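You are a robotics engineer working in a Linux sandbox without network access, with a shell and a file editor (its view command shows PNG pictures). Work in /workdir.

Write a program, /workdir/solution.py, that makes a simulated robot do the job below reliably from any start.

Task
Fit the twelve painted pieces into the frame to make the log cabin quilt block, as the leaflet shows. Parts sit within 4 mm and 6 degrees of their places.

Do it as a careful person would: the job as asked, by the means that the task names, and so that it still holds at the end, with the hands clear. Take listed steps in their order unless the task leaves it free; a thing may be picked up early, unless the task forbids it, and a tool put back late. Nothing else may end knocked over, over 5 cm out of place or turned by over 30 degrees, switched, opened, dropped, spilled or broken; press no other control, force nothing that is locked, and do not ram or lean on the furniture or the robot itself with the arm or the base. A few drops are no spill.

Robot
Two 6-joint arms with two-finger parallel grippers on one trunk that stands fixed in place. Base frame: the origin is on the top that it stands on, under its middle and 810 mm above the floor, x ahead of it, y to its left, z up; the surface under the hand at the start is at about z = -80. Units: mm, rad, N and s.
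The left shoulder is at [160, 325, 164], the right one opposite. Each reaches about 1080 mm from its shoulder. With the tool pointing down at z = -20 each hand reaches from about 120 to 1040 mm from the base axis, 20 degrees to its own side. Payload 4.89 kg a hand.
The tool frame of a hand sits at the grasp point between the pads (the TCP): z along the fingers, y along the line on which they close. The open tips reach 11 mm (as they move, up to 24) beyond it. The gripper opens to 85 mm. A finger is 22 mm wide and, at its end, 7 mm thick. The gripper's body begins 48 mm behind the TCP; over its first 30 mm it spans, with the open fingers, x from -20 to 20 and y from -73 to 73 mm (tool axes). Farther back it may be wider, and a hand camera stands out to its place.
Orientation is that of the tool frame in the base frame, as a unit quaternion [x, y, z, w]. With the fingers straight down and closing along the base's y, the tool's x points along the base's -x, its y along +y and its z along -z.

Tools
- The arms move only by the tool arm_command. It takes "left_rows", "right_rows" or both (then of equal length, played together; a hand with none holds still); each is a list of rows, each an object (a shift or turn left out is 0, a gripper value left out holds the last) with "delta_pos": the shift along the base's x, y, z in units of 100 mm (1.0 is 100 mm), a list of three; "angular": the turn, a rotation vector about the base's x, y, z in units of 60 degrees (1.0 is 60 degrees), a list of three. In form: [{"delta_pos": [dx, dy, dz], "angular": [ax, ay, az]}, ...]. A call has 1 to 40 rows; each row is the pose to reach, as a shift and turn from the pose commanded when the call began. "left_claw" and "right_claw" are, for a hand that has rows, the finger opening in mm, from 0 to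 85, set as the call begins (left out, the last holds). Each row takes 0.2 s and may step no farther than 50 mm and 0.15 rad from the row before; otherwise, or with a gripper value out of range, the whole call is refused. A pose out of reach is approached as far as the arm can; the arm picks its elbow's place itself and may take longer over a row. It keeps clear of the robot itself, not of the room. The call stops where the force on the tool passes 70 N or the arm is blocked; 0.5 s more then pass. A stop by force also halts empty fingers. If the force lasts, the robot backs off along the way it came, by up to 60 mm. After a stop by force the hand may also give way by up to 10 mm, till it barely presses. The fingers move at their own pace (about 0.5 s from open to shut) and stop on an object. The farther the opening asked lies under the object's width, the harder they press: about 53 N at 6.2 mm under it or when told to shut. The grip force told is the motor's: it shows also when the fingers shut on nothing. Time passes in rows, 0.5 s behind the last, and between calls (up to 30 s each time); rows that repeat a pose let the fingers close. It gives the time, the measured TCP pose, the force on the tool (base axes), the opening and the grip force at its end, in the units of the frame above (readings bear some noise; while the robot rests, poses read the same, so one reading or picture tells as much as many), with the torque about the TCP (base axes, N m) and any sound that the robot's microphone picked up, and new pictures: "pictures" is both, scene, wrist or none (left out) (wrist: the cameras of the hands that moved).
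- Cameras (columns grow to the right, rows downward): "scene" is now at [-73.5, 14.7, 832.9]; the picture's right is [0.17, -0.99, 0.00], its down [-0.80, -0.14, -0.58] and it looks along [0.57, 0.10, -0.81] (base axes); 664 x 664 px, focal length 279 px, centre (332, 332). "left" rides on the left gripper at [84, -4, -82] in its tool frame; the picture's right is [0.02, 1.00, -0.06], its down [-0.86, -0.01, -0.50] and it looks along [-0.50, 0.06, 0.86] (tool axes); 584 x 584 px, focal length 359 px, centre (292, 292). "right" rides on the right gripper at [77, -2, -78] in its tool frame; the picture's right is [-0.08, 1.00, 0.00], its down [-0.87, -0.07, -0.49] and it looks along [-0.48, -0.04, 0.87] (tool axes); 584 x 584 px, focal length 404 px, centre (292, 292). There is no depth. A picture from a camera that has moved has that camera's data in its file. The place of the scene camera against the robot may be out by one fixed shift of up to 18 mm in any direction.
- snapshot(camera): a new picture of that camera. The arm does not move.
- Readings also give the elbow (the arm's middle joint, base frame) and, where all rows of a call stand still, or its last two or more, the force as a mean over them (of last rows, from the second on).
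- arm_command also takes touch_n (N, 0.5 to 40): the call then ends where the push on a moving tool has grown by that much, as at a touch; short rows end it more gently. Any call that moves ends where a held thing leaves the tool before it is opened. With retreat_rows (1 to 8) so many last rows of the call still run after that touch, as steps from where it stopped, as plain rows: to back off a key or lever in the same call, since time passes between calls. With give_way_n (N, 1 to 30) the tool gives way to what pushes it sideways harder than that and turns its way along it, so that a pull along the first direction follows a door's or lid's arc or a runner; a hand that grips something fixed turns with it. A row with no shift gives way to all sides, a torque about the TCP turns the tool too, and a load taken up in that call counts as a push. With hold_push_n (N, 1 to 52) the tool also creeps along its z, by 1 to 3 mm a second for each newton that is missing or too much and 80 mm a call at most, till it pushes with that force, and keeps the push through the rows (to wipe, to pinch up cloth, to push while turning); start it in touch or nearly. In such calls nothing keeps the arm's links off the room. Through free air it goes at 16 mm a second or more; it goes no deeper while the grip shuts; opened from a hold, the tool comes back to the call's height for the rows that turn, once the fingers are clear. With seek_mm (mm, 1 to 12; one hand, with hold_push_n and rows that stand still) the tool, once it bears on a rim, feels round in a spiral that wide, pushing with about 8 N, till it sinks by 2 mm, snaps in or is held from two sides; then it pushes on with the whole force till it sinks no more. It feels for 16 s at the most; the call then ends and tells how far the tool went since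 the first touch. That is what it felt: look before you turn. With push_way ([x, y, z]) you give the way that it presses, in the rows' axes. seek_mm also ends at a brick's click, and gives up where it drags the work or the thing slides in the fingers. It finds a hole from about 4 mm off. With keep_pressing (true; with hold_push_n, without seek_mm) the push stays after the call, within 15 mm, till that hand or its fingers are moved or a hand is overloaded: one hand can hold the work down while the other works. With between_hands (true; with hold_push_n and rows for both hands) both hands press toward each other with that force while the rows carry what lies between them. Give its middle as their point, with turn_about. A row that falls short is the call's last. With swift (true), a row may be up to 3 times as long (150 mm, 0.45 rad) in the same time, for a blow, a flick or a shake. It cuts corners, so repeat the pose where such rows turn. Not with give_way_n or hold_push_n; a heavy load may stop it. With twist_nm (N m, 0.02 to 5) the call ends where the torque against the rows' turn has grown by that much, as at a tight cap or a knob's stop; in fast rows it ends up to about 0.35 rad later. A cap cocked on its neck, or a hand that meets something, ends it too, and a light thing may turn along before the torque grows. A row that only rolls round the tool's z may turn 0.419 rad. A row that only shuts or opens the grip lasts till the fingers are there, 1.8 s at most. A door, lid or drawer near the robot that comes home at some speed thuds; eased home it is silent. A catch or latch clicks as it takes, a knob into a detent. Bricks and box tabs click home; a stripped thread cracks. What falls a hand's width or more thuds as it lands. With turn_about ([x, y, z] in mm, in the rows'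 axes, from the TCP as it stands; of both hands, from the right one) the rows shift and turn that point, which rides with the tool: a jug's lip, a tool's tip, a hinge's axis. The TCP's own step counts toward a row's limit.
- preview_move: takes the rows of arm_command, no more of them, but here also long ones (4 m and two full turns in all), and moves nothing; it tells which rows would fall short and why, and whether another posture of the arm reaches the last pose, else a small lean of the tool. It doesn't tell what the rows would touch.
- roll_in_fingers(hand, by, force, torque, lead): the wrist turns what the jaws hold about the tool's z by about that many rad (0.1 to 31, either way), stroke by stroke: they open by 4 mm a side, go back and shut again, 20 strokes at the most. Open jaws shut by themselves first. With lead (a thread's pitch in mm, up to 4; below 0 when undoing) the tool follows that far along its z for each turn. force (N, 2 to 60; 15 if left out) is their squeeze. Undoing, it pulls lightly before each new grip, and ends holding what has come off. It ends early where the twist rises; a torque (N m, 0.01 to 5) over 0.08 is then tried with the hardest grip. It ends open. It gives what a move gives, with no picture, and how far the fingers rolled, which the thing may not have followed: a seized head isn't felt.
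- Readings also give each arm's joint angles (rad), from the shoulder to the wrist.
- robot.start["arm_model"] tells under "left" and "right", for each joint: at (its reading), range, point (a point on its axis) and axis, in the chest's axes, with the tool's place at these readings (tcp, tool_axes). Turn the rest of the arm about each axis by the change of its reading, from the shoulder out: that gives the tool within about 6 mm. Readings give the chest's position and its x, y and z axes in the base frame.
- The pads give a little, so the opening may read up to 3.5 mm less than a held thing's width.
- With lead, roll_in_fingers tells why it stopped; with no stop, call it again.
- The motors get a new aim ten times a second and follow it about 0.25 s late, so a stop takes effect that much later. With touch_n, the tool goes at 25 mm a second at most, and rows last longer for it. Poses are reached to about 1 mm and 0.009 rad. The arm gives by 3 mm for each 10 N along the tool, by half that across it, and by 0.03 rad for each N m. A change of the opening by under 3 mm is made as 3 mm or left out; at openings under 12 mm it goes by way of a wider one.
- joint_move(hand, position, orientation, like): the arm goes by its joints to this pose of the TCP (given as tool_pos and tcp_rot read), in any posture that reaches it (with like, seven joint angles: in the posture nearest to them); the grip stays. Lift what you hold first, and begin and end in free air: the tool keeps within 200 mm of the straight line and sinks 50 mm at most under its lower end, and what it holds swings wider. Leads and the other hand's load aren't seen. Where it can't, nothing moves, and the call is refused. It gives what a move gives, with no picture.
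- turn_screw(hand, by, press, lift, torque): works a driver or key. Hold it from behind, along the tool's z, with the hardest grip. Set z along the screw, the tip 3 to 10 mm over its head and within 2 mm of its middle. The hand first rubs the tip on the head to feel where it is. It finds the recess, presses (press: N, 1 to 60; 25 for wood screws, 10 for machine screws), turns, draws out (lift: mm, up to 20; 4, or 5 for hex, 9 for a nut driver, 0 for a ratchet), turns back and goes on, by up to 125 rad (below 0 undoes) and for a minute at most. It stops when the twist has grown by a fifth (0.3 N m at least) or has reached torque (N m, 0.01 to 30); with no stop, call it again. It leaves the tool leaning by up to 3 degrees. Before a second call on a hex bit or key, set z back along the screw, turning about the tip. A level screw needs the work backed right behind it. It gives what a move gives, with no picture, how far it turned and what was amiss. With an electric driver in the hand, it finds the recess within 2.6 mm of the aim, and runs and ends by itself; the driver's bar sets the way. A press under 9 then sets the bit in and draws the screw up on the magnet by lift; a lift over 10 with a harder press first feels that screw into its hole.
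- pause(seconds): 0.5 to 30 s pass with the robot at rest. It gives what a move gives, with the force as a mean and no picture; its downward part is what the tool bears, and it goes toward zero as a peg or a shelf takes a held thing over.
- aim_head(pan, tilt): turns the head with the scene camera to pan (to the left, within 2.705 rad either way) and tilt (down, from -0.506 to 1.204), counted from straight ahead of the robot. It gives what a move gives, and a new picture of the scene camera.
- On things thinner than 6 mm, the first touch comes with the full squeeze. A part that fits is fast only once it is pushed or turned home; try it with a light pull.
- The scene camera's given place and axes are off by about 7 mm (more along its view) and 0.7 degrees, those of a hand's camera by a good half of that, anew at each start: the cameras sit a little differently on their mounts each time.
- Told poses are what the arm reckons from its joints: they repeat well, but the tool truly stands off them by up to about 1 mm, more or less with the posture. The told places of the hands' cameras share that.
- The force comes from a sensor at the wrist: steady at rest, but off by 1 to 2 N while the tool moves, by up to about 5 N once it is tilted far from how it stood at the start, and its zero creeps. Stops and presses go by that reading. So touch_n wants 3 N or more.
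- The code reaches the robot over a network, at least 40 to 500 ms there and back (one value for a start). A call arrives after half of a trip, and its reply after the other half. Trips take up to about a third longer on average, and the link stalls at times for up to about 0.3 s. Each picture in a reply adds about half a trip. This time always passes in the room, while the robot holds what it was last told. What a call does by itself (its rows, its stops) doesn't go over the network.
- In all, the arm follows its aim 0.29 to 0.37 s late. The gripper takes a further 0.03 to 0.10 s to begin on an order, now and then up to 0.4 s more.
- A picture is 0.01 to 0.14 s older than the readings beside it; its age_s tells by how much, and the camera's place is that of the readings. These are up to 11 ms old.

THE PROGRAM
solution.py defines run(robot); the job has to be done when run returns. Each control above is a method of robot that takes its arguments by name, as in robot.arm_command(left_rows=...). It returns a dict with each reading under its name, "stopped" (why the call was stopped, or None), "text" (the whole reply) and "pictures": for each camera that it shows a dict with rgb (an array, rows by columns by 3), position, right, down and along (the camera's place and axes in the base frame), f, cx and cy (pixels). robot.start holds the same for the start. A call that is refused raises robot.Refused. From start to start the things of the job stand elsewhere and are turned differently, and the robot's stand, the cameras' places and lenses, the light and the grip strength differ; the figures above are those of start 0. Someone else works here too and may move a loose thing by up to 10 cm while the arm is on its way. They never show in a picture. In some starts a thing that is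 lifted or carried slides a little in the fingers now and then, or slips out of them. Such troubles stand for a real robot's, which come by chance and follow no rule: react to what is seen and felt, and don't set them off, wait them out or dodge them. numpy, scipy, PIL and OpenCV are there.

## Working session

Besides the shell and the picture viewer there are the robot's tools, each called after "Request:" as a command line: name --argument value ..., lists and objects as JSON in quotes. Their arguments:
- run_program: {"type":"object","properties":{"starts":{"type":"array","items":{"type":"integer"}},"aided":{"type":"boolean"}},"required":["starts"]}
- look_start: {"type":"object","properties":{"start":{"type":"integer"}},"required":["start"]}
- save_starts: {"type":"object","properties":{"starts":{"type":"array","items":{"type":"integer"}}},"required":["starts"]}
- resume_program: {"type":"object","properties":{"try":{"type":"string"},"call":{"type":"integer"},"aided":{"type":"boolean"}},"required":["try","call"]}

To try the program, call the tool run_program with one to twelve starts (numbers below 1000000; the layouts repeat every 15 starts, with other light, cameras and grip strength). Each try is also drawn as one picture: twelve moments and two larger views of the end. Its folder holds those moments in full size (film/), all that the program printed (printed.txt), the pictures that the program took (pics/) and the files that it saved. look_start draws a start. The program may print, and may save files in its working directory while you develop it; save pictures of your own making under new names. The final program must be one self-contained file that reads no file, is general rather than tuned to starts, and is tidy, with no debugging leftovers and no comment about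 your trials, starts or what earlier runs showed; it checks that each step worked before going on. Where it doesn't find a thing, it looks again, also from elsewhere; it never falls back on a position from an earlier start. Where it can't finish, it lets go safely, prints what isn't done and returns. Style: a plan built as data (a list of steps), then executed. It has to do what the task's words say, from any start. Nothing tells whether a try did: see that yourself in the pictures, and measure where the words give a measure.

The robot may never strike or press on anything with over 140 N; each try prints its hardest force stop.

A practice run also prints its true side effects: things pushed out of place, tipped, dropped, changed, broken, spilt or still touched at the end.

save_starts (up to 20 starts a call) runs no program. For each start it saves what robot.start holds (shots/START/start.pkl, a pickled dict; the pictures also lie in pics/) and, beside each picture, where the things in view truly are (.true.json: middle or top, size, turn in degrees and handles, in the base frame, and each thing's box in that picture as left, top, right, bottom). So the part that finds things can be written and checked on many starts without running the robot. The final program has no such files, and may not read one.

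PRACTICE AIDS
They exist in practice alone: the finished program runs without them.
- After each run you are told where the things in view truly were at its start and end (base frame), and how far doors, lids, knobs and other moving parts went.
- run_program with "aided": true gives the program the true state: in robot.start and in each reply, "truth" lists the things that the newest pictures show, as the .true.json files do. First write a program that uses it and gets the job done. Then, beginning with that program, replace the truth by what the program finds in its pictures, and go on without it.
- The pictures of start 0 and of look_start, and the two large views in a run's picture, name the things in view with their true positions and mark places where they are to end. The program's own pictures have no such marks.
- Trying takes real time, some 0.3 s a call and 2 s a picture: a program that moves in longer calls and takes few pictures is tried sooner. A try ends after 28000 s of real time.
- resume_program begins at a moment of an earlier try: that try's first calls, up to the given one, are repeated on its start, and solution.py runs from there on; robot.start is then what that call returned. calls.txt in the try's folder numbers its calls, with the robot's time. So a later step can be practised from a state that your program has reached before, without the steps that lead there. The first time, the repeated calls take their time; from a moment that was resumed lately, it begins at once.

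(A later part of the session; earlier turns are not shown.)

```bash
cd /workdir && cat src/a_head.py src/b_arm.py
```

```text
"""Fits the twelve painted pieces into the frame to make the log cabin block.

One hand finds the frame, calibrates its camera on it and surveys the pieces. Round by round, as the
leaflet shows, it takes each piece by its top edge, slides it against the growing block and sets it down.
Lengths are in mm and angles in rad. Sizes of the kit are nominal and are multiplied by the measured scale.
"""
from collections import Counter
from contextlib import suppress
from dataclasses import dataclass, replace
from itertools import islice, product

import cv2
import numpy as np
from scipy import ndimage
from scipy.spatial import ConvexHull
from scipy.spatial.transform import Rotation

UNIT, PLAY, THICK, BEVEL = 24.0, 0.5, 18.0, 0.3
RIM_IN, RIM_OUT, JIG_OUT = 84.6, 102.0, 115.0       # half widths
RIM_TOP, TABLE_TOP = 7.0, -13.0                     # heights over the frame's floor
FINGER = 22.0                                       # a finger's width
ROUGH_TOP = -45.0                                   # about where the centre square's top is, before it is measured
HIGH = 270.0                                        # a TCP height that clears everything on the table
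FAR = 1500.0                                        # farther than the arm reaches

UP = np.array([0.0, 0.0, 1.0])
EAST, SOUTH, WEST, NORTH = SIDES = (1, 0), (0, -1), (-1, 0), (0, 1)     # in the frame, with its hanger to the north


@dataclass(frozen=True)
class Piece:
    name: str
    units: int      # its length
    blue: bool
    side: tuple     # the side of the block that it is laid against
    slot: tuple     # its middle, in units from the centre square


PIECES = [
    Piece("white square", 1, False, EAST, (1, 0)),
    Piece("white strip", 2, False, SOUTH, (0.5, -1)),
    Piece("short light blue strip", 2, True, WEST, (-1, -0.5)),
    Piece("long light blue strip", 3, True, NORTH, (0, 1)),
    Piece("short cream strip", 3, False, EAST, (2, 0)),
    Piece("long cream strip", 4, False, SOUTH, (0.5, -2)),
    Piece("short blue strip", 4, True, WEST, (-2, -0.5)),
    Piece("long blue strip", 5, True, NORTH, (0, 2)),
    Piece("short grey strip", 5, False, EAST, (3, 0)),
    Piece("long grey strip", 6, False, SOUTH, (0.5, -3)),
    Piece("short navy strip", 6, True, WEST, (-3, -0.5)),
    Piece("long navy strip", 7, True, NORTH, (0, 3)),
]


class Trouble(Exception):
    """Something did not work, and may be tried again."""


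class Impossible(Exception):
    """The job can't be finished."""


# ---------------------------------------------------------------- geometry

def turn(vector):
    return cv2.Rodrigues(np.asarray(vector, float))[0]


def turn_vector(matrix):
    return Rotation.from_matrix(matrix).as_rotvec()


def unit(v):
    return v / np.maximum(np.linalg.norm(v, axis=-1, keepdims=True), 1e-9)


def heading(angle):
    return np.array([np.cos(angle), np.sin(angle), 0.0])


def bearing(v):
    return np.arctan2(v[1], v[0])


def wrap(angle, period=2 * np.pi):
    return (angle + period / 2) % period - period / 2


def swing(a, b):
    """The shortest turn, as a vector, that takes direction a to direction b."""
    axis = np.cross(a, b)
    return unit(axis) * np.arctan2(np.linalg.norm(axis), a @ b)


@dataclass(frozen=True)
class Pose:
    at: np.ndarray
    axes: np.ndarray

    def world(self, points):
        return np.asarray(points, float) @ self.axes.T + self.at

    def local(self, points):
        return (points - self.at) @ self.axes

    def shifted(self, by):
        return replace(self, at=self.at + by)

    def carries(self, other):
        """A pose given in this one's axes, in the base frame."""
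        return replace(other, at=self.world(other.at), axes=self.axes @ other.axes)

    def sees(self, other):
        """A pose given in the base frame, in this one's axes."""
        return replace(other, at=self.local(other.at), axes=self.axes.T @ other.axes)

    def holder(self, load):
        """Where the tool stands when a load, given in the tool's axes, is in this pose."""
        axes = self.axes @ load.axes.T
        return Pose(self.at - axes @ load.at, axes)

    def turned(self, vector):
        """Turned about its own axes."""
        return replace(self, axes=self.axes @ turn(vector))


@dataclass(frozen=True)
class Box(Pose):
    """A cuboid with x along its length and z up."""
    half: np.ndarray

    @property
    def top(self):
        return self.world([0, 0, self.half[2]])

    @property
    def tilt(self):
        return np.arccos(min(1.0, self.axes[2, 2]))

    def flat_on(self, level):
        """Laid flat on a surface at this height."""
        return Box(np.r_[self.top[:2], level + self.half[2]], turn(UP * bearing(self.axes[:, 0])), self.half)

    def corners(self):
        return self.world(np.array(list(product((-1, 1), repeat=3))) * self.half)

    def footprint(self, margin=0.0):
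        """Points that cover its underside and a margin around it."""
        x, y = self.half[:2] + margin
        return self.world(list(product(np.linspace(-x, x, 15), np.linspace(-y, y, 5), [-self.half[2]])))

    def distance(self, points):
        """How far points lie outside; below zero inside."""
        beyond = np.abs(self.local(points)) - self.half
        return np.linalg.norm(np.maximum(beyond, 0), axis=-1) + np.minimum(beyond.max(-1), 0)

    def headroom(self, points):
        """How far the lowest of those points that are over it or close beside it stands above it."""
        heights = self.corners()[:, 2]
        levels = np.linspace(heights.min(), heights.max(), 4)[:, None, None] * UP
        close = self.distance(points * [1, 1, 0] + levels).min(0) < 15
        return points[close, 2].min(initial=np.inf) - heights.max()

    def hides(self, eye, points):
        """Which of the points the box hides from the eye."""
        start = self.local(points)
        ray = self.local(eye) - start + 1e-9
        a, b = (-self.half - start) / ray, (self.half - start) / ray
        return np.maximum(np.minimum(a, b).max(-1), 0) < np.maximum(a, b).min(-1)


def between(a, b, share):
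    return Pose(a.at + share * (b.at - a.at), turn(share * turn_vector(b.axes @ a.axes.T)) @ a.axes)


def hand_axes(yaw, lean=(0.0, 0.0, 0.0)):
    """The tool pointing down with its camera looking toward yaw, then leant by a turn vector."""
    return turn(lean) @ turn(UP * yaw) @ np.diag([-1.0, 1.0, -1.0])


def yaw_and_lean(axes):
    lean = swing(-UP, axes[:, 2])
    return bearing(turn(-lean) @ -axes[:, 0]), lean


def tip_reach(opening):
    """How far the finger tips stand beyond the TCP."""
    return np.interp(opening, [0, 15, 25, 35, 50, 65, 75, 85], [23.7, 24.0, 23.7, 22.9, 20.9, 17.4, 14.3, 10.7])


def gripper_outline(opening):
    """Corners of cross sections through the gripper, in the tool's axes, by finger and from the tip back."""
    pad, tip = opening / 2, tip_reach(opening)
    cuts = [(11, pad, pad + 7, tip), (11, pad, pad + 12, tip - 8), (11, pad, pad + 16, tip - 16),
            (13, pad, pad + 20, tip - 38), (20, pad, pad + 29, tip - 44), (20, pad / 3, 65, -52),
            (29, 0, 65, -56), (37, 0, 65, -85)]
    return np.array([[[(s * x, side * y, z) for y in ys for s in (-1, 0, 1)] for x, *ys, z in cuts] for side in (-1, 1)])
# ---------------------------------------------------------------- the arm

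class Arm:
    """One arm: what it can reach without touching anything, and its moves."""

    def __init__(self, robot, side):
        self.robot, self.side, self.reply = robot, side, robot.start
        model = robot.start["arm_model"][side]
        joints, across = np.array(model["point"]), np.array(model["axis"][1])
        self.base = joints[0] + robot.start["chest position"]
        self.links = [np.linalg.norm(np.cross(joints[i + 1] - joints[i], across)) for i in (2, 3)]
        self.links.append(abs((joints[6] - joints[5]) @ model["axis"][5]))
        self.offsets = [(joints[i] - joints[0]) @ across for i in (1, 4, 5)]
        self.hand_length = abs((model["tcp"] - joints[5]) @ model["axis"][6])
        self.aim = self.pose
        self.mount = np.zeros(8)    # the camera's shift and turn against its given place, and the hand's tilt
        self.leaflet = None
        self.furniture = []         # boxes that only the gripper may come near
        self.load = None            # the held piece's box, in the tool's axes

    def reading(self, name):
        return self.reply[f"{self.side}_{name}"]

    @property
    def pose(self):
        return Pose(np.array(self.reading("tool_pos")), Rotation.from_quat(self.reading("tcp_rot")).as_matrix())

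    @property
    def holds(self):
        return self.reading("finger_force") > 8 and self.reading("width") > 10

    def posture(self, pose):
        """The arm's heading, the wrist's roll and balls (x, y, z, radius) around the arm; None out of reach."""
        upper, fore, wrist = self.links
        tool = pose.axes[:, 2]
        hub = pose.at - self.hand_length * tool
        radius = np.linalg.norm((hub - self.base)[:2])
        if radius < 230:
            return None
        swivel = bearing(hub - self.base) - np.arcsin(self.offsets[2] / radius)
        ahead, across = heading(swivel), heading(swivel + np.pi / 2)
        link = unit(np.cross(tool, across))
        knuckle = hub - wrist * link - self.offsets[2] * across
        span = np.linalg.norm(knuckle - self.base)
        roll = np.arctan2(np.cross(link, pose.axes[:, 0]) @ tool, -link @ pose.axes[:, 0])
        if not 170 < span < upper + fore - 4 or abs(roll) > 2.97:
            return None
        rise = np.arctan2((knuckle - self.base)[2], (knuckle - self.base) @ ahead)
        rise += np.arccos((upper ** 2 + span ** 2 - fore ** 2) / (2 * upper * span))
        elbow = self.base + upper * (np.cos(rise) * ahead + np.sin(rise) * UP)
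        rods = [(self.base + self.offsets[0] * across, elbow + self.offsets[0] * across, 62, 8),
                (elbow, elbow + self.offsets[0] * across, 68, 3),
                (elbow + self.offsets[1] * across, knuckle + self.offsets[1] * across, 46, 12),
                (knuckle - 0.15 * self.offsets[2] * across, knuckle + self.offsets[2] * across, 50, 5),
                (hub - (wrist + 25) * link, hub, 50, 4),
                (hub - 25 * tool, pose.world([0, 0, -90]), 46, 6),
                (pose.world([50, 0, -105]), pose.world([88, 0, -92]), 34, 2),
                (pose.world([0, -48, -55]), pose.world([0, 48, -55]), 27, 4),
                (pose.world([0, -22, -5]), pose.world([0, 22, -5]), 18, 3)]
        balls = np.vstack([np.linspace([*a, size], [*b, size], n) for a, b, size, n in rods])
        return swivel, roll, balls

    def room(self, pose):
        """The arm's least distance to the leaflet and the furniture; below zero where the pose won't do."""
        posture = self.posture(pose)
        if posture is None:
            return -1.0
        centres, sizes = posture[2][:, :3], posture[2][:, 3]
        behind_gripper = np.linalg.norm(centres - pose.at, axis=1) > 80
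        gaps = [(box.distance(centres) - sizes)[behind_gripper].min() for box in self.furniture]
        if self.leaflet is not None:
            gaps.append((self.leaflet.distance(centres) - sizes).min())
            if self.load is not None:
                gaps.append(self.leaflet.distance(pose.carries(self.load).corners()).min() + 8)
        return min(gaps, default=np.inf)

    def line(self, start, goal, step=40.0):
        """Poses from start to goal, easing in and out, rolling the way that the wrist allows."""
        (yaw, lean), (end_yaw, end_lean) = yaw_and_lean(start.axes), yaw_and_lean(goal.axes)
        a, b = self.posture(start), self.posture(goal)
        rolled = b[0] + b[1] - a[0] - a[1] if a and b else 0.0
        by = rolled + wrap(end_yaw - yaw - rolled)
        count = max(np.linalg.norm(goal.at - start.at) / step, (abs(by) + np.linalg.norm(end_lean - lean)) / 0.14)
        paces = [0.4] + [1.0] * int(count + 0.2) + [0.4] if count > 0.4 else [1.0]
        return [Pose(start.at + t * (goal.at - start.at), hand_axes(yaw + t * by, lean + t * (end_lean - lean)))
                for t in np.cumsum(paces) / sum(paces)]

    def play(self, poses, claw=None, picture=False, **options):
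        """Runs through the poses and settles. Tells whether the arm got to the end unstopped."""
        poses = poses + poses[-1:]
        if claw is not None:
            options[f"{self.side}_claw"] = float(claw)
        while poses:
            count = 40
            if any(np.linalg.norm(turn_vector(p.axes @ self.aim.axes.T)) > 2.9 for p in poses[:40]):
                count = 20
            batch, poses = poses[:count], poses[count:]
            options[f"{self.side}_rows"] = [
                {"delta_pos": ((p.at - self.aim.at) / 100).tolist(),
                 "angular": (turn_vector(p.axes @ self.aim.axes.T) / (np.pi / 3)).tolist()} for p in batch]
            self.reply = self.robot.arm_command(pictures="wrist" if picture and not poses else "none", **options)
            self.aim = self.stopped_at([self.aim, *batch]) if self.reply["stopped"] else batch[-1]
            astray = np.linalg.norm(self.pose.at - self.aim.at) > 6
            self.aim = between(self.aim, self.pose, 1.0 if astray else 0.15)
            if self.load is not None and not self.holds:
                raise Trouble("it slipped out of the fingers")
            if astray or self.reply["stopped"]:
                return False
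        return True

    def stopped_at(self, path):
        """After a touch, the commanded pose is the one on the path nearest to the tool."""
        if "the measured one" in self.reply["stopped"]:
            return self.pose
        at = self.pose.at
        steps = [(a, b, b.at - a.at) for a, b in zip(path, path[1:])]
        nearest = [between(a, b, np.clip((at - a.at) @ way / max(way @ way, 1e-9), 0, 1)) for a, b, way in steps]
        return min(nearest, key=lambda pose: np.linalg.norm(pose.at - at))

    def move(self, *goals, step=40.0, **options):
        poses = [self.aim]
        for goal in goals:
            poses += self.line(poses[-1], goal, step)
        return self.play(poses[1:], **options)

    def feel(self, *goals, step=3.0, force=4.0):
        """Moves slowly until the hand touches something. Tells whether it did."""
        return not self.move(*goals, step=step, touch_n=force)

    def set_claw(self, opening, **options):
        self.play([self.aim] * 3, claw=opening, **options)

    def route(self, start, goal, hub, step):
        """Poses through free air: straight if that is clear, else by way of the hub, where the hand may turn."""
        upright = [hand_axes(yaw_and_lean(pose.axes)[0]) for pose in (start, goal)]
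        ways = [[]]
        for at in (hub, hub + 55 * UP, hub + 155 * UP):
            ways += [[Pose(at, goal.axes)], [Pose(at, start.axes)], [Pose(at, axes) for axes in upright],
                     [Pose(at, hand_axes(bearing(hub - self.base)))]]
        wanted = min(self.room(start), self.room(goal), 23.0) - 3
        best, most = None, -np.inf
        for way in ways:
            stops = [start, *way, goal]
            poses = [pose for a, b in zip(stops, stops[1:]) for pose in self.line(a, b, step)]
            room = min(self.room(pose) for pose in poses)
            if room > most:
                best, most = poses, room
            if room >= max(wanted, 0):
                break
        if most < min(wanted, 0):
            raise Trouble("there is no clear way for the arm")
        return best

    def follow(self, poses, **options):
        if not self.play(poses, **options):
            raise Trouble(f"the arm was held up ({self.reply['stopped']})")

    def view(self):
        """The hand camera's picture of this moment."""
        if self.side not in self.reply["pictures"]:
            self.play([self.aim], picture=True)
        return View(self.reply["pictures"][self.side], self.mount, self.pose, self.reading("width"))
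```

```bash
cd /workdir && cat src/f_grip.py && cat -n src/g_job.py | sed -n 1,300p
```

```text
# ---------------------------------------------------------------- grips

GRIP_DEPTH = 4.4    # the fingers hold only so much of a piece, which lets it sink below the rim beside its neighbours
SIDE_DEPTH = 5.6    # and so much of one on its side, which leaves them room to tip it over
SQUEEZE = 4.2       # they close to this much under its width: a firm hold, with little to fling a piece that slips
HOLDS = [(5.0, 10.0), (2.5, 7.5), (2.0, GRIP_DEPTH)]        # room beside the pads, and the depth of other grips
STRAIGHT = [(0.0, 0.0)]
LEANING = list(product(np.radians(np.arange(-60, 61, 10)), np.radians([0, -8, 8, -14, 14, -20, 20])))   # pitch, roll


@dataclass(frozen=True)
class Grip:
    hand: Pose
    width: float        # of the piece between the pads
    opening: float
    square: bool        # straight from above and across a piece that lies flat, so that it can go into the frame


def clearance(points, obstacles):
    return min(box.distance(points).min() for box in obstacles)


def grips(box, arm, obstacles, leans):
    """The grips on a box that the arm can reach with the fingers clear, the best first."""
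    on_side = box.half[2] > box.half[1]
    obstacles = [other for other in obstacles if other.distance(box.at) < 250]
    options = []
    for quarter in range(4):
        length, width = 2 * np.roll(box.half[:2], quarter)
        base = box.turned(UP * quarter * np.pi / 2)
        twist = abs(wrap(bearing(base.axes[:, 0]) - bearing(box.at - arm.base)))
        alongs = [along for along in np.arange(-80, 81, 8.0) if abs(along) < length / 2 - 7 and width < 78]
        across = not on_side and box.tilt < 0.001 and width < 1.1 * length
        for along, (pitch, roll), (margin, depth) in product(alongs, leans, HOLDS):
            square = across and not pitch and not roll and abs(along) < 0.2 * length + 3
            cost = (abs(along) + 2 * max(length / 2 + along - 80, 0)) / 40 + 0.05 * twist - depth / 6
            depth = GRIP_DEPTH if square else min(depth, SIDE_DEPTH) if on_side else depth
            options.append((cost + 2 * abs(pitch) + 8 * abs(roll) + 3 * (not square),
                            base, width, along, pitch, roll, margin, depth, square))
    for _, base, width, along, pitch, roll, margin, depth, square in sorted(options, key=lambda option: option[0]):
        axes = turn([roll, 0, 0]) @ turn([0, pitch, 0]) @ hand_axes(0)
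        opening = min(width + 2 * margin + 8 * abs(roll), 85)
        tips = gripper_outline(opening)[:, :2] - [0, 0, tip_reach(width)]
        deepest = 2 * box.half[2] - 2 + (tips @ axes.T)[..., 2].min()
        tip = np.array([along, -np.tan(roll) * 3, box.half[2] - min(depth, deepest)])
        hand = base.carries(Pose(tip - axes[:, 2] * tip_reach(width), axes))
        if arm.posture(hand) and clearance(hand.world(gripper_outline(opening)), obstacles) > margin / 2 - 0.5:
            if all(arm.room(hand.shifted(way)) > 8 for way in (0, -40 * hand.axes[:, 2], 60 * UP)):
                yield Grip(hand, width, opening, square)


def finger_tips_on(box, arm, obstacles, leans):
    """The most upright pose in which the shut fingers can press on the middle of a box; None if there is none."""
    slants = [0.0] if leans == STRAIGHT else np.arange(-0.8, 0.81, 0.16)
    ways = product(slants, slants, (0, 0.8, -0.8, 1.6, -1.6, 2.4, -2.4))
    for x, y, twist in sorted(ways, key=lambda way: np.hypot(*way[:2]) + 0.03 * abs(way[2])):
        axes = hand_axes(bearing(box.at - arm.base) + twist, (x, y, 0))
        tips = gripper_outline(0)[:, 0] @ axes.T
        hand = Pose(box.top - tips[tips[..., 2] < tips[..., 2].min() + 1].mean(0), axes)
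        if min(arm.room(hand), arm.room(hand.shifted(50 * UP))) > 8:
            if clearance(hand.world(gripper_outline(0)[:, 2:]), [box, *obstacles]) > 1:
                return hand
    return None
     1	# ---------------------------------------------------------------- the job
     2	
     3	SURVEY = [(260, -90), (260, 140), (-270, 150), (-270, -90)]       # places to look at, around the frame
     4	SEARCH = SURVEY + [(0, -110), (0, 120), (400, 0), (-400, 0), (380, 260), (-370, 270)]
     5	ANGLES = [(360, 0.0), (240, 1.2), (240, -1.2), (300, 0.6)]        # distances and turns of the hand to search with
     6	
     7	
     8	class Builder:
     9	    """What is known of the table, and the steps of the job."""
    10	
    11	    def __init__(self, robot):
    12	        self.robot = robot
    13	        self.arms = [Arm(robot, side) for side in ("left", "right")]
    14	        self.arm = self.frame = self.tint = self.table = None
    15	        self.skew = 0.0         # turns the hand a little, so that a new attempt differs from the last
    16	        self.overviews = []     # pictures of the table from high up
    17	        self.places = {}        # where each loose piece was last seen
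    18	        self.seated = {}        # where each fitted piece lies
    19	        self.held = None        # the piece in the fingers
    20	        self.tried = Counter()  # how often a piece was nudged or dragged since the hand last took one
    21	
    22	    # ---- looking
    23	
    24	    def travel(self, goal, **options):
    25	        self.arm.follow(self.arm.route(self.arm.aim, goal, self.frame.at + 120 * UP, 40), **options)
    26	
    27	    def look(self, target, distance, yaw=None, aside=(0, 0), claw=85):
    28	        """Takes a picture of a point. aside: where the camera stands instead, along the tool's x and y."""
    29	        arm = self.arm
    30	        outward = heading(bearing(target - arm.base))
    31	        yaw = yaw_and_lean(arm.aim.axes)[0] if yaw is None else yaw
    32	        sight = np.array([82 - aside[0], -aside[1], -80]) + distance * np.array([-np.sin(0.35), 0, np.cos(0.35)])
    33	        ways = product((0, 0.6, -0.6, 1.2, -1.2, 2, -2, np.pi), np.arange(0, 0.9, 0.17), (0, 0.2, 0.4))
    34	        for twist, out, north in sorted(ways, key=lambda way: abs(way[0]) + 2 * way[1] + 2 * way[2]):
    35	            axes = hand_axes(yaw + twist, np.cross(out * outward + north * self.frame.axes[:, 1], UP))
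    36	            pose = Pose(target - axes @ sight, axes)
    37	            if arm.room(pose) > 20 and not (arm.leaflet and arm.leaflet.hides(pose.world([82, 0, -80]), target)):
    38	                self.travel(pose, claw=claw, picture=True)
    39	                return arm.view()
    40	        raise Trouble("the camera can't get there")
    41	
    42	    def vary(self):
    43	        self.skew = wrap(self.skew + 0.45, 1.2)
    44	
    45	    def note_frame(self, views, *held):
    46	        """Follows the frame, which has some play in its jig."""
    47	        frame = follow_frame(self.frame, views, [*held, *self.boxes().values(), self.frame.centre_square])
    48	        self.seated = {piece: frame.carries(self.frame.sees(box)) for piece, box in self.seated.items()}
    49	        DEBUG('  frame moved', self.frame.local(frame.at), round(1e3 * bearing(self.frame.sees(frame).axes[:, 0]), 1))
    50	        self.frame = frame
    51	
    52	    def note_block(self, views):
    53	        """Checks the fitted pieces. One that has left its slot counts as loose again."""
    54	        self.note_frame(views)
    55	        for piece, box in list(self.seated.items()):
    56	            others = [other for other in self.seated.values() if other is not box] + self.frame.solids()[:5]
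    57	            seen = follow_piece(piece, box, views, self.tint, others)
    58	            if seen and is_seated(seen, self.frame.slot(piece)):
    59	                self.seated[piece] = at_rest(seen, self.frame)
    60	            else:
    61	                DEBUG('  unseated', piece.name, seen and misfit(seen, self.frame.slot(piece)))
    62	                self.places[piece] = seen or box
    63	                del self.seated[piece]
    64	
    65	    def inspect(self, piece, target, distance, yaw):
    66	        """Updates all that a pair of pictures shows. Returns how many of the two show this piece."""
    67	        views = [self.look(target, distance, yaw, side * distance * np.array([0.07, 0.25]), 0) for side in (1, -1)]
    68	        if self.frame.spans(target):
    69	            self.note_block(views)
    70	        wanted = None if piece in self.seated else piece
    71	        found = find_pieces(views, self.frame, self.tint, self.arm.leaflet, self.places, self.seated, wanted)
    72	        for seen, (box, agreeing) in found.items():
    73	            if agreeing > 1 or seen == piece or seen not in self.places:
    74	                self.places[seen] = box
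    75	            if agreeing > 1 and is_seated(box, self.frame.slot(seen)):
    76	                self.seated[seen] = self.places.pop(seen)
    77	        return found[piece][1] if piece in found else 0
    78	
    79	    def look_closely(self, piece):
    80	        """Tells whether two close pictures show the piece, about where it was last seen."""
    81	        for twist in (0.0, 0.0, 0.9, -0.9) if piece in self.places else ():
    82	            box, yaw = self.places[piece], yaw_and_lean(self.arm.aim.axes)[0]
    83	            yaw += self.skew + twist + wrap(bearing(box.axes[:, 0]) - yaw, np.pi if piece.units > 1 else np.pi / 2)
    84	            agreeing = self.inspect(piece, box.top, 200 + 11 * piece.units, yaw)
    85	            if agreeing > 1:
    86	                return True
    87	            if not agreeing:
    88	                break
    89	        self.places.pop(piece, None)
    90	        self.vary()
    91	        return False
    92	
    93	    def locate(self, piece):
    94	        """Finds a piece: where it was last seen, or else wherever it is now."""
    95	        last = self.places[piece].at if piece in self.places else self.arm.aim.at
    96	        if self.look_closely(piece):
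    97	            return
    98	        targets = [np.r_[last[:2], self.frame.at[2]]] + [self.frame.world([x, y, 0]) for x, y in SEARCH]
    99	        looks = [(np.linalg.norm(target - last) + 170 * rank, target, *angle)
   100	                 for target in targets for rank, angle in enumerate(ANGLES)]
   101	        for _, target, distance, twist in sorted(looks, key=lambda look: look[0]):
   102	            with suppress(Trouble):
   103	                self.inspect(piece, target, distance, bearing(target - self.arm.base) + twist)
   104	                if piece in self.seated or self.look_closely(piece):
   105	                    return
   106	        raise Impossible(f"the {piece.name} is nowhere to be seen")
   107	
   108	    def boxes(self):
   109	        return {**self.places, **self.seated}
   110	
   111	    def obstacles(self, piece):
   112	        return [self.table.stand, *self.frame.solids(), *(box for other, box in self.boxes().items() if other != piece)]
   113	
   114	    def strays(self):
   115	        """The loose pieces that lie astray in the frame, the topmost first."""
   116	        astray = [piece for piece, box in self.places.items()
   117	                  if self.frame.spans(box.footprint()) and not is_near(box, self.frame.slot(piece))]
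   118	        return sorted(astray, key=lambda piece: -self.places[piece].at[2])
   119	
   120	    # ---- getting ready
   121	
   122	    def raise_hands(self):
   123	        for arm in self.arms:
   124	            arm.move(arm.aim.shifted(UP * max(HIGH - arm.aim.at[2], 0)))
   125	
   126	    def scene_pictures(self):
   127	        yield self.robot.start["pictures"]["scene"]
   128	        for pan in (0.0, 0.6, -0.6):
   129	            yield self.robot.aim_head(pan=pan, tilt=0.85)["pictures"]["scene"]
   130	
   131	    def find_frame(self):
   132	        """Spots the frame from the head, brings the nearer hand over it and draws the other one back."""
   133	        for near in (near for shot in self.scene_pictures() for near in likely_frames(View(shot))):
   134	            self.arm, idle = sorted(self.arms, key=lambda arm: np.linalg.norm(arm.base - near))
   135	            rest = idle.base + 360 * heading(bearing(idle.aim.at - idle.base))
   136	            idle.move(Pose(np.r_[rest[:2], HIGH], idle.aim.axes))
   137	            near[2] = ROUGH_TOP
   138	            self.frame = Frame(near, np.eye(3), 1.0)
   139	            frame = find_frame(self.look(near, 420, bearing(near - self.arm.base) + self.skew), near)
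   140	            if frame:
   141	                self.frame = frame
   142	                return
   143	        raise Trouble("the frame is nowhere to be seen")
   144	
   145	    def refit_frame(self, views, top=None):
   146	        self.frame, share = fit_frame(self.frame, views, self.arm.mount, [7, 5, 4, 3, 2, 2], top)
   147	        if share < 0.6:
   148	            raise Trouble("the pictures of the frame don't agree")
   149	
   150	    def survey(self):
   151	        """Finds the hanger and the leaflet in pictures from high up."""
   152	        arm, top = self.arm, self.frame.centre_square.top
   153	        outward = bearing(top - arm.base) + self.skew
   154	        views = self.overviews = [self.look(top, 370 - 30 * twist, outward + twist) for twist in (0, -1.5, 1.5)]
   155	        tops = [find_centre_square(view, top, 60) for view in views]
   156	        if not all(tops):
   157	            raise Trouble("the centre square doesn't show")
   158	        self.frame = align_camera(self.frame, views, [found[0] for found in tops], arm.mount)
   159	        self.refit_frame(views)
   160	        self.frame = face_hanger(self.frame, views)
   161	        for x, y in SURVEY:
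   162	            views.append(self.look(self.frame.world([x, y, 0]), 410, outward))
   163	        self.refit_frame(views)
   164	        self.tint = table_tint(self.frame, views)
   165	        arm.leaflet = find_leaflet(self.frame, views, self.tint)
   166	
   167	    def measure(self):
   168	        """Measures the frame from close by and by touch, and with that the places of the pieces."""
   169	        arm, top = self.arm, self.frame.centre_square.top
   170	        outward = bearing(top - arm.base) + self.skew
   171	        views = self.overviews + [self.look(top, 170, outward + twist) for twist in (-1.5, 1.5)]
   172	        self.refit_frame(views)
   173	        above = Pose(self.frame.centre_square.top + (tip_reach(0) + 20) * UP, arm.aim.axes)
   174	        arm.move(above, claw=0)
   175	        touched = arm.feel(above.shifted(-35 * UP))
   176	        height = arm.pose.at[2] - tip_reach(0)
   177	        arm.move(above.shifted(30 * UP))
   178	        if not touched:
   179	            raise Trouble("the fingers missed the centre square")
   180	        self.refit_frame(views, height)
   181	        arm.leaflet = find_leaflet(self.frame, views, self.tint)
   182	        found = find_pieces(self.overviews, self.frame, self.tint, arm.leaflet, {}, {})
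   183	        self.places = {piece: box for piece, (box, _) in found.items()}
   184	        self.note_table(Table(self.frame, self.overviews, self.tint, list(self.places.values())))
   185	
   186	    def note_table(self, table):
   187	        """Tells the arm what to keep clear of, leaving room for a piece on the table or on the block."""
   188	        self.table = table
   189	        block = self.frame.box([0, 0, 0], [JIG_OUT, JIG_OUT, 2 * THICK])
   190	        self.arm.furniture = [table.slab.shifted(20 * UP), block, table.stand.shifted(10 * UP), table.wall]
   191	
   192	    # ---- handling a piece
   193	
   194	    def grips_on(self, piece, box, leans=STRAIGHT):
   195	        return grips(box, self.arm, [self.table.slab, *self.obstacles(piece)], leans)
   196	
   197	    def pick(self, piece, grip):
   198	        """Takes the piece, after a last look from just above it."""
   199	        arm, box = self.arm, self.places[piece]
   200	        back = -30 * grip.hand.axes[:, 2]
   201	        self.travel(grip.hand.shifted(back + 35 * UP))
   202	        arm.move(grip.hand.shifted(back), claw=grip.opening, picture=True)
   203	        view, others = arm.view(), self.obstacles(piece)
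   204	        seen = fit_box(box, [view], [2, 2, 0.2, 0.002, 0.002, 0.03], [8, 5, 3, 2], others)
   205	        if paint_on(seen, view, self.tint) == (not piece.blue) or np.nansum(support(seen, view, others) - 0.5) < 0.6:
   206	            raise Trouble("it isn't where it was")
   207	        hand = seen.carries(box.sees(grip.hand))
   208	        arm.feel(hand.shifted(0.6 * back), hand)
   209	        if np.linalg.norm(arm.pose.at - hand.at) > 2.5:
   210	            raise Trouble("something is in the fingers' way")
   211	        arm.set_claw(grip.width - SQUEEZE)
   212	        if not arm.holds or arm.reading("width") > grip.width + 5:
   213	            raise Trouble("the fingers didn't close on it")
   214	        self.held, arm.load = piece, arm.pose.sees(seen)
   215	        del self.places[piece]
   216	        self.tried.clear()
   217	
   218	    def carry(self, goal, **options):
   219	        """Carries the held piece to just above a pose, slowly and as low as the things under its way allow."""
   220	        arm, obstacles = self.arm, self.obstacles(self.held)
   221	        start = arm.aim.shifted(20 * UP)
   222	        poses = [start, *arm.route(start, goal.shifted(20 * UP), self.frame.at + 65 * UP, 20)]
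   223	        outline = np.vstack([arm.load.footprint(), gripper_outline(arm.reading("width")).reshape(-1, 3)])
   224	        heights = []
   225	        for pose in poses:
   226	            points = pose.world(outline)
   227	            unseen = min(0.25 * np.linalg.norm(points - start.world(outline), axis=1).max(), 20)
   228	            spare = min(points[:, 2].min() - self.frame.level(TABLE_TOP + unseen), *(box.headroom(points) for box in obstacles))
   229	            low = pose.shifted((9 - spare) * UP)
   230	            heights.append(low.at[2] if arm.room(low) > 3 else max(low.at[2], pose.at[2]))
   231	        heights = ndimage.grey_dilation(heights, structure=-12.0 * np.abs(np.arange(-20, 21)).clip(1) + 12, mode="nearest")
   232	        poses = [replace(pose, at=np.r_[pose.at[:2], height]) for pose, height in zip(poses, heights)]
   233	        arm.follow(arm.line(arm.aim, poses[0], 12) + poses[1:], **options)
   234	
   235	    def release(self, margin=4):
   236	        """Opens the fingers and draws them back."""
   237	        arm = self.arm
   238	        if self.held:
   239	            self.places[self.held] = upright(arm.pose.carries(arm.load))
   240	        self.held = arm.load = None
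   241	        arm.set_claw(min(arm.reading("width") + 2 * margin, 85))
   242	        back = arm.aim.shifted(-25 * arm.aim.axes[:, 2])
   243	        arm.move(back, back.shifted(35 * UP), step=15)
   244	
   245	    def spots(self, piece, box, hand):
   246	        """Poses in which the hand sets a piece down on bare table for a square grip, the nearest first."""
   247	        arm, frame = self.arm, self.frame
   248	        load, obstacles = hand.sees(box), [*self.obstacles(piece), arm.leaflet]
   249	        outline = gripper_outline(np.ptp(load.corners()[:, 1]) + 10)
   250	        on_side = box.half[2] > box.half[1]
   251	        grid = level_grid(frame.at, 400, 20, frame.level(TABLE_TOP) + box.half[2]).reshape(-1, 3)
   252	        grid = grid[np.abs(np.linalg.norm((grid - arm.base)[:, :2], axis=1) - 630) < 240]
   253	        for other in obstacles:
   254	            grid = grid[other.distance(grid) > 32]
   255	        costs = np.linalg.norm(grid - box.at, axis=1) + 6 * np.maximum(120 - self.table.from_edge(grid), 0)
   256	        options = product(zip(costs, grid), np.radians(np.arange(-90, 91, 15)), (-0.85, 0.85) if on_side else (0,))
   257	        for (_, at), twist, roll in sorted(options, key=lambda option: option[0][0] + 150 * abs(option[1] - self.skew)):
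   258	            spot = Box(at, turn(UP * (bearing(box.axes[:, 0]) + twist)), box.half)
   259	            around = spot.footprint(25 if on_side else 10)
   260	            if clearance(around + 2 * UP, obstacles) < 10:
   261	                continue
   262	            held = spot.turned([roll, 0, 0])
   263	            hand = held.shifted(UP * (around[0, 2] - held.corners()[:, 2].min())).holder(load)
   264	            fingers = hand.world(outline)
   265	            if (min(arm.room(hand), arm.room(hand.shifted(60 * UP))) > 8 and clearance(fingers, obstacles) > 5
   266	                    and fingers[..., 2].min() > around[0, 2] and self.table.is_free(around)):
   267	                lying = replace(spot, half=piece_half(piece.units, frame.scale))
   268	                if any(grip.square for grip in islice(self.grips_on(piece, lying), 1)):
   269	                    yield hand
   270	
   271	    def set_down(self, hand):
   272	        self.carry(hand)
   273	        self.arm.feel(hand.shifted(-4 * UP))
   274	        self.release(5)
   275	        self.vary()
   276	
   277	    def set_aside(self, piece, leans):
   278	        """Tries to move a piece to where the hand can take it squarely. One on its side is tipped over there."""
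   279	        for grip in islice(self.grips_on(piece, self.places[piece], leans), 12):
   280	            for hand in self.spots(piece, self.places[piece], grip.hand):
   281	                self.pick(piece, grip)
   282	                self.set_down(hand)
   283	                return True
   284	        return False
   285	
   286	    def put_back(self):
   287	        """Lays the held piece on the table, to take it afresh."""
   288	        hand = next(self.spots(self.held, self.arm.aim.carries(self.arm.load), self.arm.aim), None)
   289	        if hand:
   290	            self.set_down(hand)
   291	        else:
   292	            self.let_go()
   293	
   294	    def let_go(self):
   295	        """Lowers what the hand holds onto whatever is under it, and gets the fingers clear."""
   296	        arm = self.arm
   297	        if self.held and arm.holds:
   298	            with suppress(Trouble):
   299	                arm.feel(arm.aim.shifted(UP * (self.frame.level(TABLE_TOP + THICK / 2) - arm.aim.world(arm.load.at)[2])))
   300	        if self.held or arm.aim.at[2] < self.frame.at[2] + 90:
```

```bash
cd /workdir && cat -n src/g_job.py | sed -n 300,500p; sed -n 1,10p src/d_frame.py; sed -n 150,170p src/e_things.py; grep -n 'half\[2\] > .*half\[1\]' src/*.py
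```

```text
   300	        if self.held or arm.aim.at[2] < self.frame.at[2] + 90:
   301	            self.release()
   302	
   303	    def drags(self, piece, leans):
   304	        """The ways to draw a piece to where it can be gripped, as (hand, shift). One that leans rides up on its prop."""
   305	        arm, box = self.arm, self.places[piece]
   306	        hand = finger_tips_on(box, arm, self.obstacles(piece), leans)
   307	        ways = [heading(bearing(box.axes[:, 0]) + angle) for angle in np.arange(8) * np.pi / 4]
   308	        ways.sort(key=lambda way: way @ (box.axes[:, 2] + 0.01 * unit(box.at - self.frame.at)))
   309	        for distance, way in product((14, 20, 30, 45) if leans == STRAIGHT else (20, 45, 75, 110), ways if hand else ()):
   310	            drawn = box.flat_on(box.footprint()[:, 2].max()) if way @ box.axes[:, 2] < -0.2 else box
   311	            shift = distance * way
   312	            swept = drawn.footprint(-2.5) + 3 * UP + np.linspace(0, shift, 6)[:, None]
   313	            if (min(arm.room(hand.shifted(shift)), clearance(swept, self.obstacles(piece))) > 0
   314	                    and self.table.from_edge(box.at + shift) > min(self.table.from_edge(box.at) - 3, 50)
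   315	                    and any(self.grips_on(piece, drawn.shifted(0.8 * shift), leans))):
   316	                yield hand, shift
   317	
   318	    def drag(self, piece, leans):
   319	        """Tries to draw a piece that is hemmed in into the open, with the finger tips pressed on its top."""
   320	        arm = self.arm
   321	        drags = list(islice(self.drags(piece, leans), 1 + self.tried["drag", piece]))
   322	        if not drags:
   323	            return False
   324	        hand, shift = drags[self.tried["drag", piece] % len(drags)]
   325	        self.tried["drag", piece] += 1
   326	        self.travel(hand.shifted(50 * UP), claw=0)
   327	        if not arm.feel(hand.shifted(-9 * UP)):
   328	            raise Trouble("the fingers missed it")
   329	        arm.move(arm.aim, arm.aim.shifted(shift), step=3, hold_push_n=5, push_way=[0, 0, -1])
   330	        arm.move(arm.pose.shifted(50 * UP), step=15)
   331	        DEBUG('dragged', shift @ self.frame.slot(piece).axes)
   332	        self.places[piece] = self.places[piece].shifted(shift)
   333	        return True
   334	
   335	    def insert(self, piece):
   336	        """Lowers the held piece beside its slot, slides it against the block and sets it down."""
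   337	        arm, k = self.arm, self.frame.scale
   338	        load = replace(arm.load, at=arm.load.at * [1, 0, 1], axes=arm.load.axes.round())
   339	        beside = self.frame.slot(piece)
   340	        beside = beside.shifted(beside.axes @ [0, 7, 4])
   341	        loads = [load.turned(UP * angle) for angle in np.arange(0, 6, np.pi if piece.units > 1 else np.pi / 2)]
   342	        loads = [load for load in loads if min(arm.room(beside.holder(load).shifted(z * UP)) for z in (0, 25)) > 3]
   343	        if not loads:
   344	            raise Trouble("the arm can't reach the slot with this grip")
   345	        load = min(loads, key=lambda load: abs(arm.posture(beside.holder(load))[1] - arm.posture(arm.aim)[1]))
   346	        self.carry(beside.holder(load), picture=True)
   347	        view = arm.view()
   348	        held = held_piece(arm.pose.carries(load), view)
   349	        arm.load = load = arm.pose.sees(held)
   350	        self.note_frame([view], held)
   351	        frame, slot = self.frame, self.frame.slot(piece)
   352	        DEBUG('load', load.at, turn_vector(load.axes @ load.axes.round().T) * 1e3)
   353	
   354	        def hand(along, out, up, pitch=0.0):
   355	            return slot.shifted(slot.axes @ [along, out, up]).turned([0, pitch, 0]).holder(load)
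   356	
   357	        ends = [end for end in (-1, 1) if np.abs(frame.local(slot.world([end * slot.half[0], 0, 0]))).max() > 80 * k]
   358	        along, over_rim = -1.0 * sum(ends), RIM_TOP * k + 3
   359	        if arm.feel(hand(along, 7, THICK * k + 4), hand(along, 7, over_rim)):
   360	            raise Trouble("something lies beside its slot")
   361	        outermost = max(np.abs(piece.slot)) > 2.5
   362	        arm.feel(hand(along, -4 if outermost else -0.5, over_rim), step=1.5)
   363	        out = slot.local(arm.aim.world(load.at))[1]
   364	        DEBUG('in', slot.local(arm.pose.world(load.at)), arm.reading('contact_force'))
   365	        if len(ends) == 2:
   366	            arm.move(hand(-3, out, over_rim), hand(-3, out, RIM_TOP * k + 0.7, 0.045), step=2)
   367	            arm.feel(hand(3, out, RIM_TOP * k + 0.7, 0.045), step=0.7)
   368	            DEBUG('end', slot.local(arm.pose.world(load.at)), arm.reading('contact_force'))
   369	            along = slot.local(arm.pose.world(load.at))[0] - 0.3
   370	            arm.move(hand(along, out, RIM_TOP * k - 0.7, 0.025))
   371	            arm.feel(hand(along, out, RIM_TOP * k - 2.8), hand(along, out, 0), step=0.7)
   372	        else:
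   373	            arm.feel(hand(along, out, 0), step=1.5)
   374	        DEBUG('down', slot.local(arm.pose.world(load.at)), arm.reading('contact_force'), 'tip', round(arm.pose.at[2] - 23.7 - frame.level(THICK), 1))
   375	        self.release()
   376	        self.places[piece] = slot
   377	
   378	    def push(self, piece, line, back, extra=0.0):
   379	        """Pushes a piece home with the shut fingers, from behind all the pieces that lie in line with it.
   380	
   381	        line: a point on the line of the push. back: the side that the fingers come from. Both in its slot's axes.
   382	        """
   383	        arm, slot = self.arm, self.frame.slot(piece)
   384	        yaw = yaw_and_lean(arm.aim.axes)[0]
   385	        yaws = yaw + wrap(bearing(slot.axes[:, 0]) - yaw, np.pi) + np.array([0, np.pi])
   386	        at, back = slot.world([*line, slot.half[2] - 6 + tip_reach(0)]), slot.axes @ [*back, 0]
   387	        hand = max((Pose(at, hand_axes(yaw)) for yaw in yaws), key=lambda hand: min(arm.room(hand.shifted(40 * back)), 5))
   388	        tips, boxes, in_line = hand.world(gripper_outline(0)[:, :2]), self.boxes(), {piece}
   389	        for start in np.arange(5.0, 200):
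   390	            touched = {other for other, box in boxes.items() if box.distance(tips + start * back).min() < 3}
   391	            in_line |= {other for other in touched if boxes[other].hides(at - 21 * UP, at - 21 * UP + 200 * back)}
   392	            if not touched & in_line:
   393	                break
   394	        end = max(((self.frame.slot(other).corners() - at) @ back).max() for other in in_line)
   395	        end += abs(back @ hand.axes) @ [FINGER / 2, 3, 0] - extra
   396	        self.travel(hand.shifted(start * back + 35 * UP), claw=0)
   397	        if arm.feel(hand.shifted(start * back)):
   398	            raise Trouble("there is no room for the fingers")
   399	        arm.feel(hand.shifted(min(end, start) * back), step=1.5)
   400	        DEBUG('pushed', slot.local(arm.pose.at), start, round(end, 1), len(in_line))
   401	        away = arm.aim.shifted(3 * back)
   402	        arm.move(away, away.shifted(40 * UP), step=10)
   403	
   404	    def nudge(self, piece):
   405	        """Pushes a piece that lies close to its slot home: lengthwise if need be, then against the block."""
   406	        slot = self.frame.slot(piece)
   407	        box = slot.sees(self.places[piece])
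   408	        raised = box.axes[2, 0] * box.axes[0, 0] * box.half[0]
   409	        if abs(box.at[0]) > 1.5 or abs(raised) > 1.5:
   410	            self.push(piece, (0, box.at[1]), (np.sign(raised if abs(raised) > 1.5 else box.at[0]), 0), abs(raised) / 2)
   411	        self.push(piece, (slot.local(self.frame.at)[0] / 2, 0), (0, 1))
   412	        self.places[piece] = slot
   413	
   414	    def advance(self, due):
   415	        """Brings a piece a step nearer to its slot, or first clears away one that lies astray in the frame."""
   416	        piece = (self.strays() + [due])[0]
   417	        self.locate(piece)
   418	        DEBUG(piece.name, *misfit(self.boxes()[piece], self.frame.slot(piece)), round(np.degrees(self.boxes()[piece].tilt), 1), [p.name for p in self.strays()])
   419	        if piece in self.seated or piece != (self.strays() + [due])[0]:
   420	            return
   421	        if is_near(self.places[piece], self.frame.slot(piece)):
   422	            self.tried["nudge", piece] += 1
   423	            if self.tried["nudge", piece] % 3:
   424	                self.nudge(piece)
   425	                return
   426	        grip = next(self.grips_on(piece, self.places[piece]), None)
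   427	        if grip and grip.square and self.strays() in ([], [due]):
   428	            self.pick(piece, grip)
   429	            self.insert(piece)
   430	        elif not any(way(piece, leans) for leans in (STRAIGHT, LEANING) for way in (self.set_aside, self.drag)):
   431	            raise Trouble("the fingers can't get at it")
   432	
   433	    def fit(self, piece):
   434	        """Works until pictures show this piece and all that come before it in their slots."""
   435	        for _ in range(30):
   436	            missing = [due for due in PIECES[:PIECES.index(piece) + 1] if due not in self.seated]
   437	            if not missing:
   438	                return
   439	            try:
   440	                if self.held:
   441	                    self.put_back()
   442	                    self.look_over_block()
   443	                else:
   444	                    self.advance(missing[0])
   445	            except Trouble as trouble:
   446	                print(f"Fitting the {missing[0].name}: {trouble}.")
   447	                self.vary()
   448	                if not (self.held and self.arm.holds):
   449	                    self.let_go()
   450	        raise Impossible(f"the {missing[0].name} won't go into its slot")
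   451	
   452	    def look_over_block(self):
   453	        top = self.frame.centre_square.top
   454	        self.inspect(None, top, 290, bearing(top - self.arm.base) + self.skew)
   455	
   456	    def check_block(self):
   457	        self.look_over_block()
   458	        self.fit(PIECES[-1])
   459	
   460	    def withdraw(self):
   461	        """Lets go of whatever the hand holds, and parks it high over the frame."""
   462	        if self.arm:
   463	            self.let_go()
   464	            self.travel(Pose(np.r_[self.frame.at[:2], HIGH], hand_axes(bearing(self.frame.at - self.arm.base))), claw=85)
   465	
   466	
   467	PLAN = [
   468	    ("raise the hands", Builder.raise_hands),
   469	    ("find the frame", Builder.find_frame),
   470	    ("survey the table", Builder.survey),
   471	    ("measure the frame", Builder.measure),
   472	    *((f"fit the {piece.name}", Builder.fit, piece) for piece in PIECES),
   473	    ("check the whole block", Builder.check_block),
   474	    ("take the hand away", Builder.withdraw),
   475	]
   476	
   477	
   478	def do_step(builder, name, action, *arguments):
   479	    for _ in range(3):
   480	        try:
   481	            return action(builder, *arguments)
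   482	        except (Trouble, builder.robot.Refused) as trouble:
   483	            print(f"Trying to {name}: {trouble}.")
   484	            builder.vary()
   485	    raise Impossible(f"three attempts to {name} failed")
   486	
   487	
   488	def run(robot):
   489	    builder = Builder(robot)
   490	    for number, step in enumerate(PLAN):
   491	        try:
   492	            do_step(builder, *step)
   493	        except Impossible as reason:
   494	            with suppress(Trouble, robot.Refused):
   495	                builder.withdraw()
   496	            print(f"Stopped: {reason}. Not done: {', '.join(name for name, *_ in PLAN[number:])}.")
   497	            return
   498	    print("The block is complete.")
# ---------------------------------------------------------------- the frame

YELLOW, WARM = np.array([0.5, 0.5, -1.0]), np.array([1.0, -0.5, -0.5])
MOUNT_SPREAD = np.array([4, 4, 6, 0.007, 0.007, 0.007, 0.003, 0.003])      # how far a camera may sit off its given place


def piece_half(units, scale=1.0, on_side=False):
    half = np.array([UNIT * units - PLAY, UNIT - PLAY, THICK]) * scale / 2
    return half[[0, 2, 1]] if on_side else half

    masks = [shading < level * np.median(shading) for level in (3.5, 2, 6)] + [hue < 2.5 * np.median(hue)]
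    masks.append(cv2.erode(view.tint[..., 0], np.ones((5, 5))) > tint[0] + 0.06)
    for mask in masks:
        _, labels, stats, _ = cv2.connectedComponentsWithStats(np.uint8(mask * view.past_gripper()), connectivity=4)
        for label in np.flatnonzero((stats[1:, 4] > 60) & (stats[1:, 4] < 60000)) + 1:
            left, top, width, height = stats[label, :4]
            window = np.s_[top - 2:top + height + 2, left - 2:left + width + 2]
            patch = labels[window] == label
            if paint_of(view.tint[window][patch] - tint) is not None:
                patch = cv2.dilate(np.uint8(patch), cv2.getStructuringElement(cv2.MORPH_ELLIPSE, (5, 5)))
                yield cv2.findContours(patch, cv2.RETR_EXTERNAL, cv2.CHAIN_APPROX_SIMPLE)[0][0][:, 0] + [left - 2, top - 2]


def guess_boxes(view, outline, frame):
    """Boxes that a patch may be the top of, with or without the faces toward the camera."""
    eye = view.camera().at
    for foot, on_side in product((TABLE_TOP, -6, 1, 8, THICK), (False, True)):
        height = 2 * piece_half(1, frame.scale, on_side)[2]
        flat = np.float32(view.on_level(outline, frame.level(foot) + height)[:, :2])
        middle, size, angle = cv2.minAreaRect(flat)
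        top = np.array([*middle, frame.level(foot) + height])
src/f_grip.py:25:    on_side = box.half[2] > box.half[1]
src/g_job.py:250:        on_side = box.half[2] > box.half[1]
```

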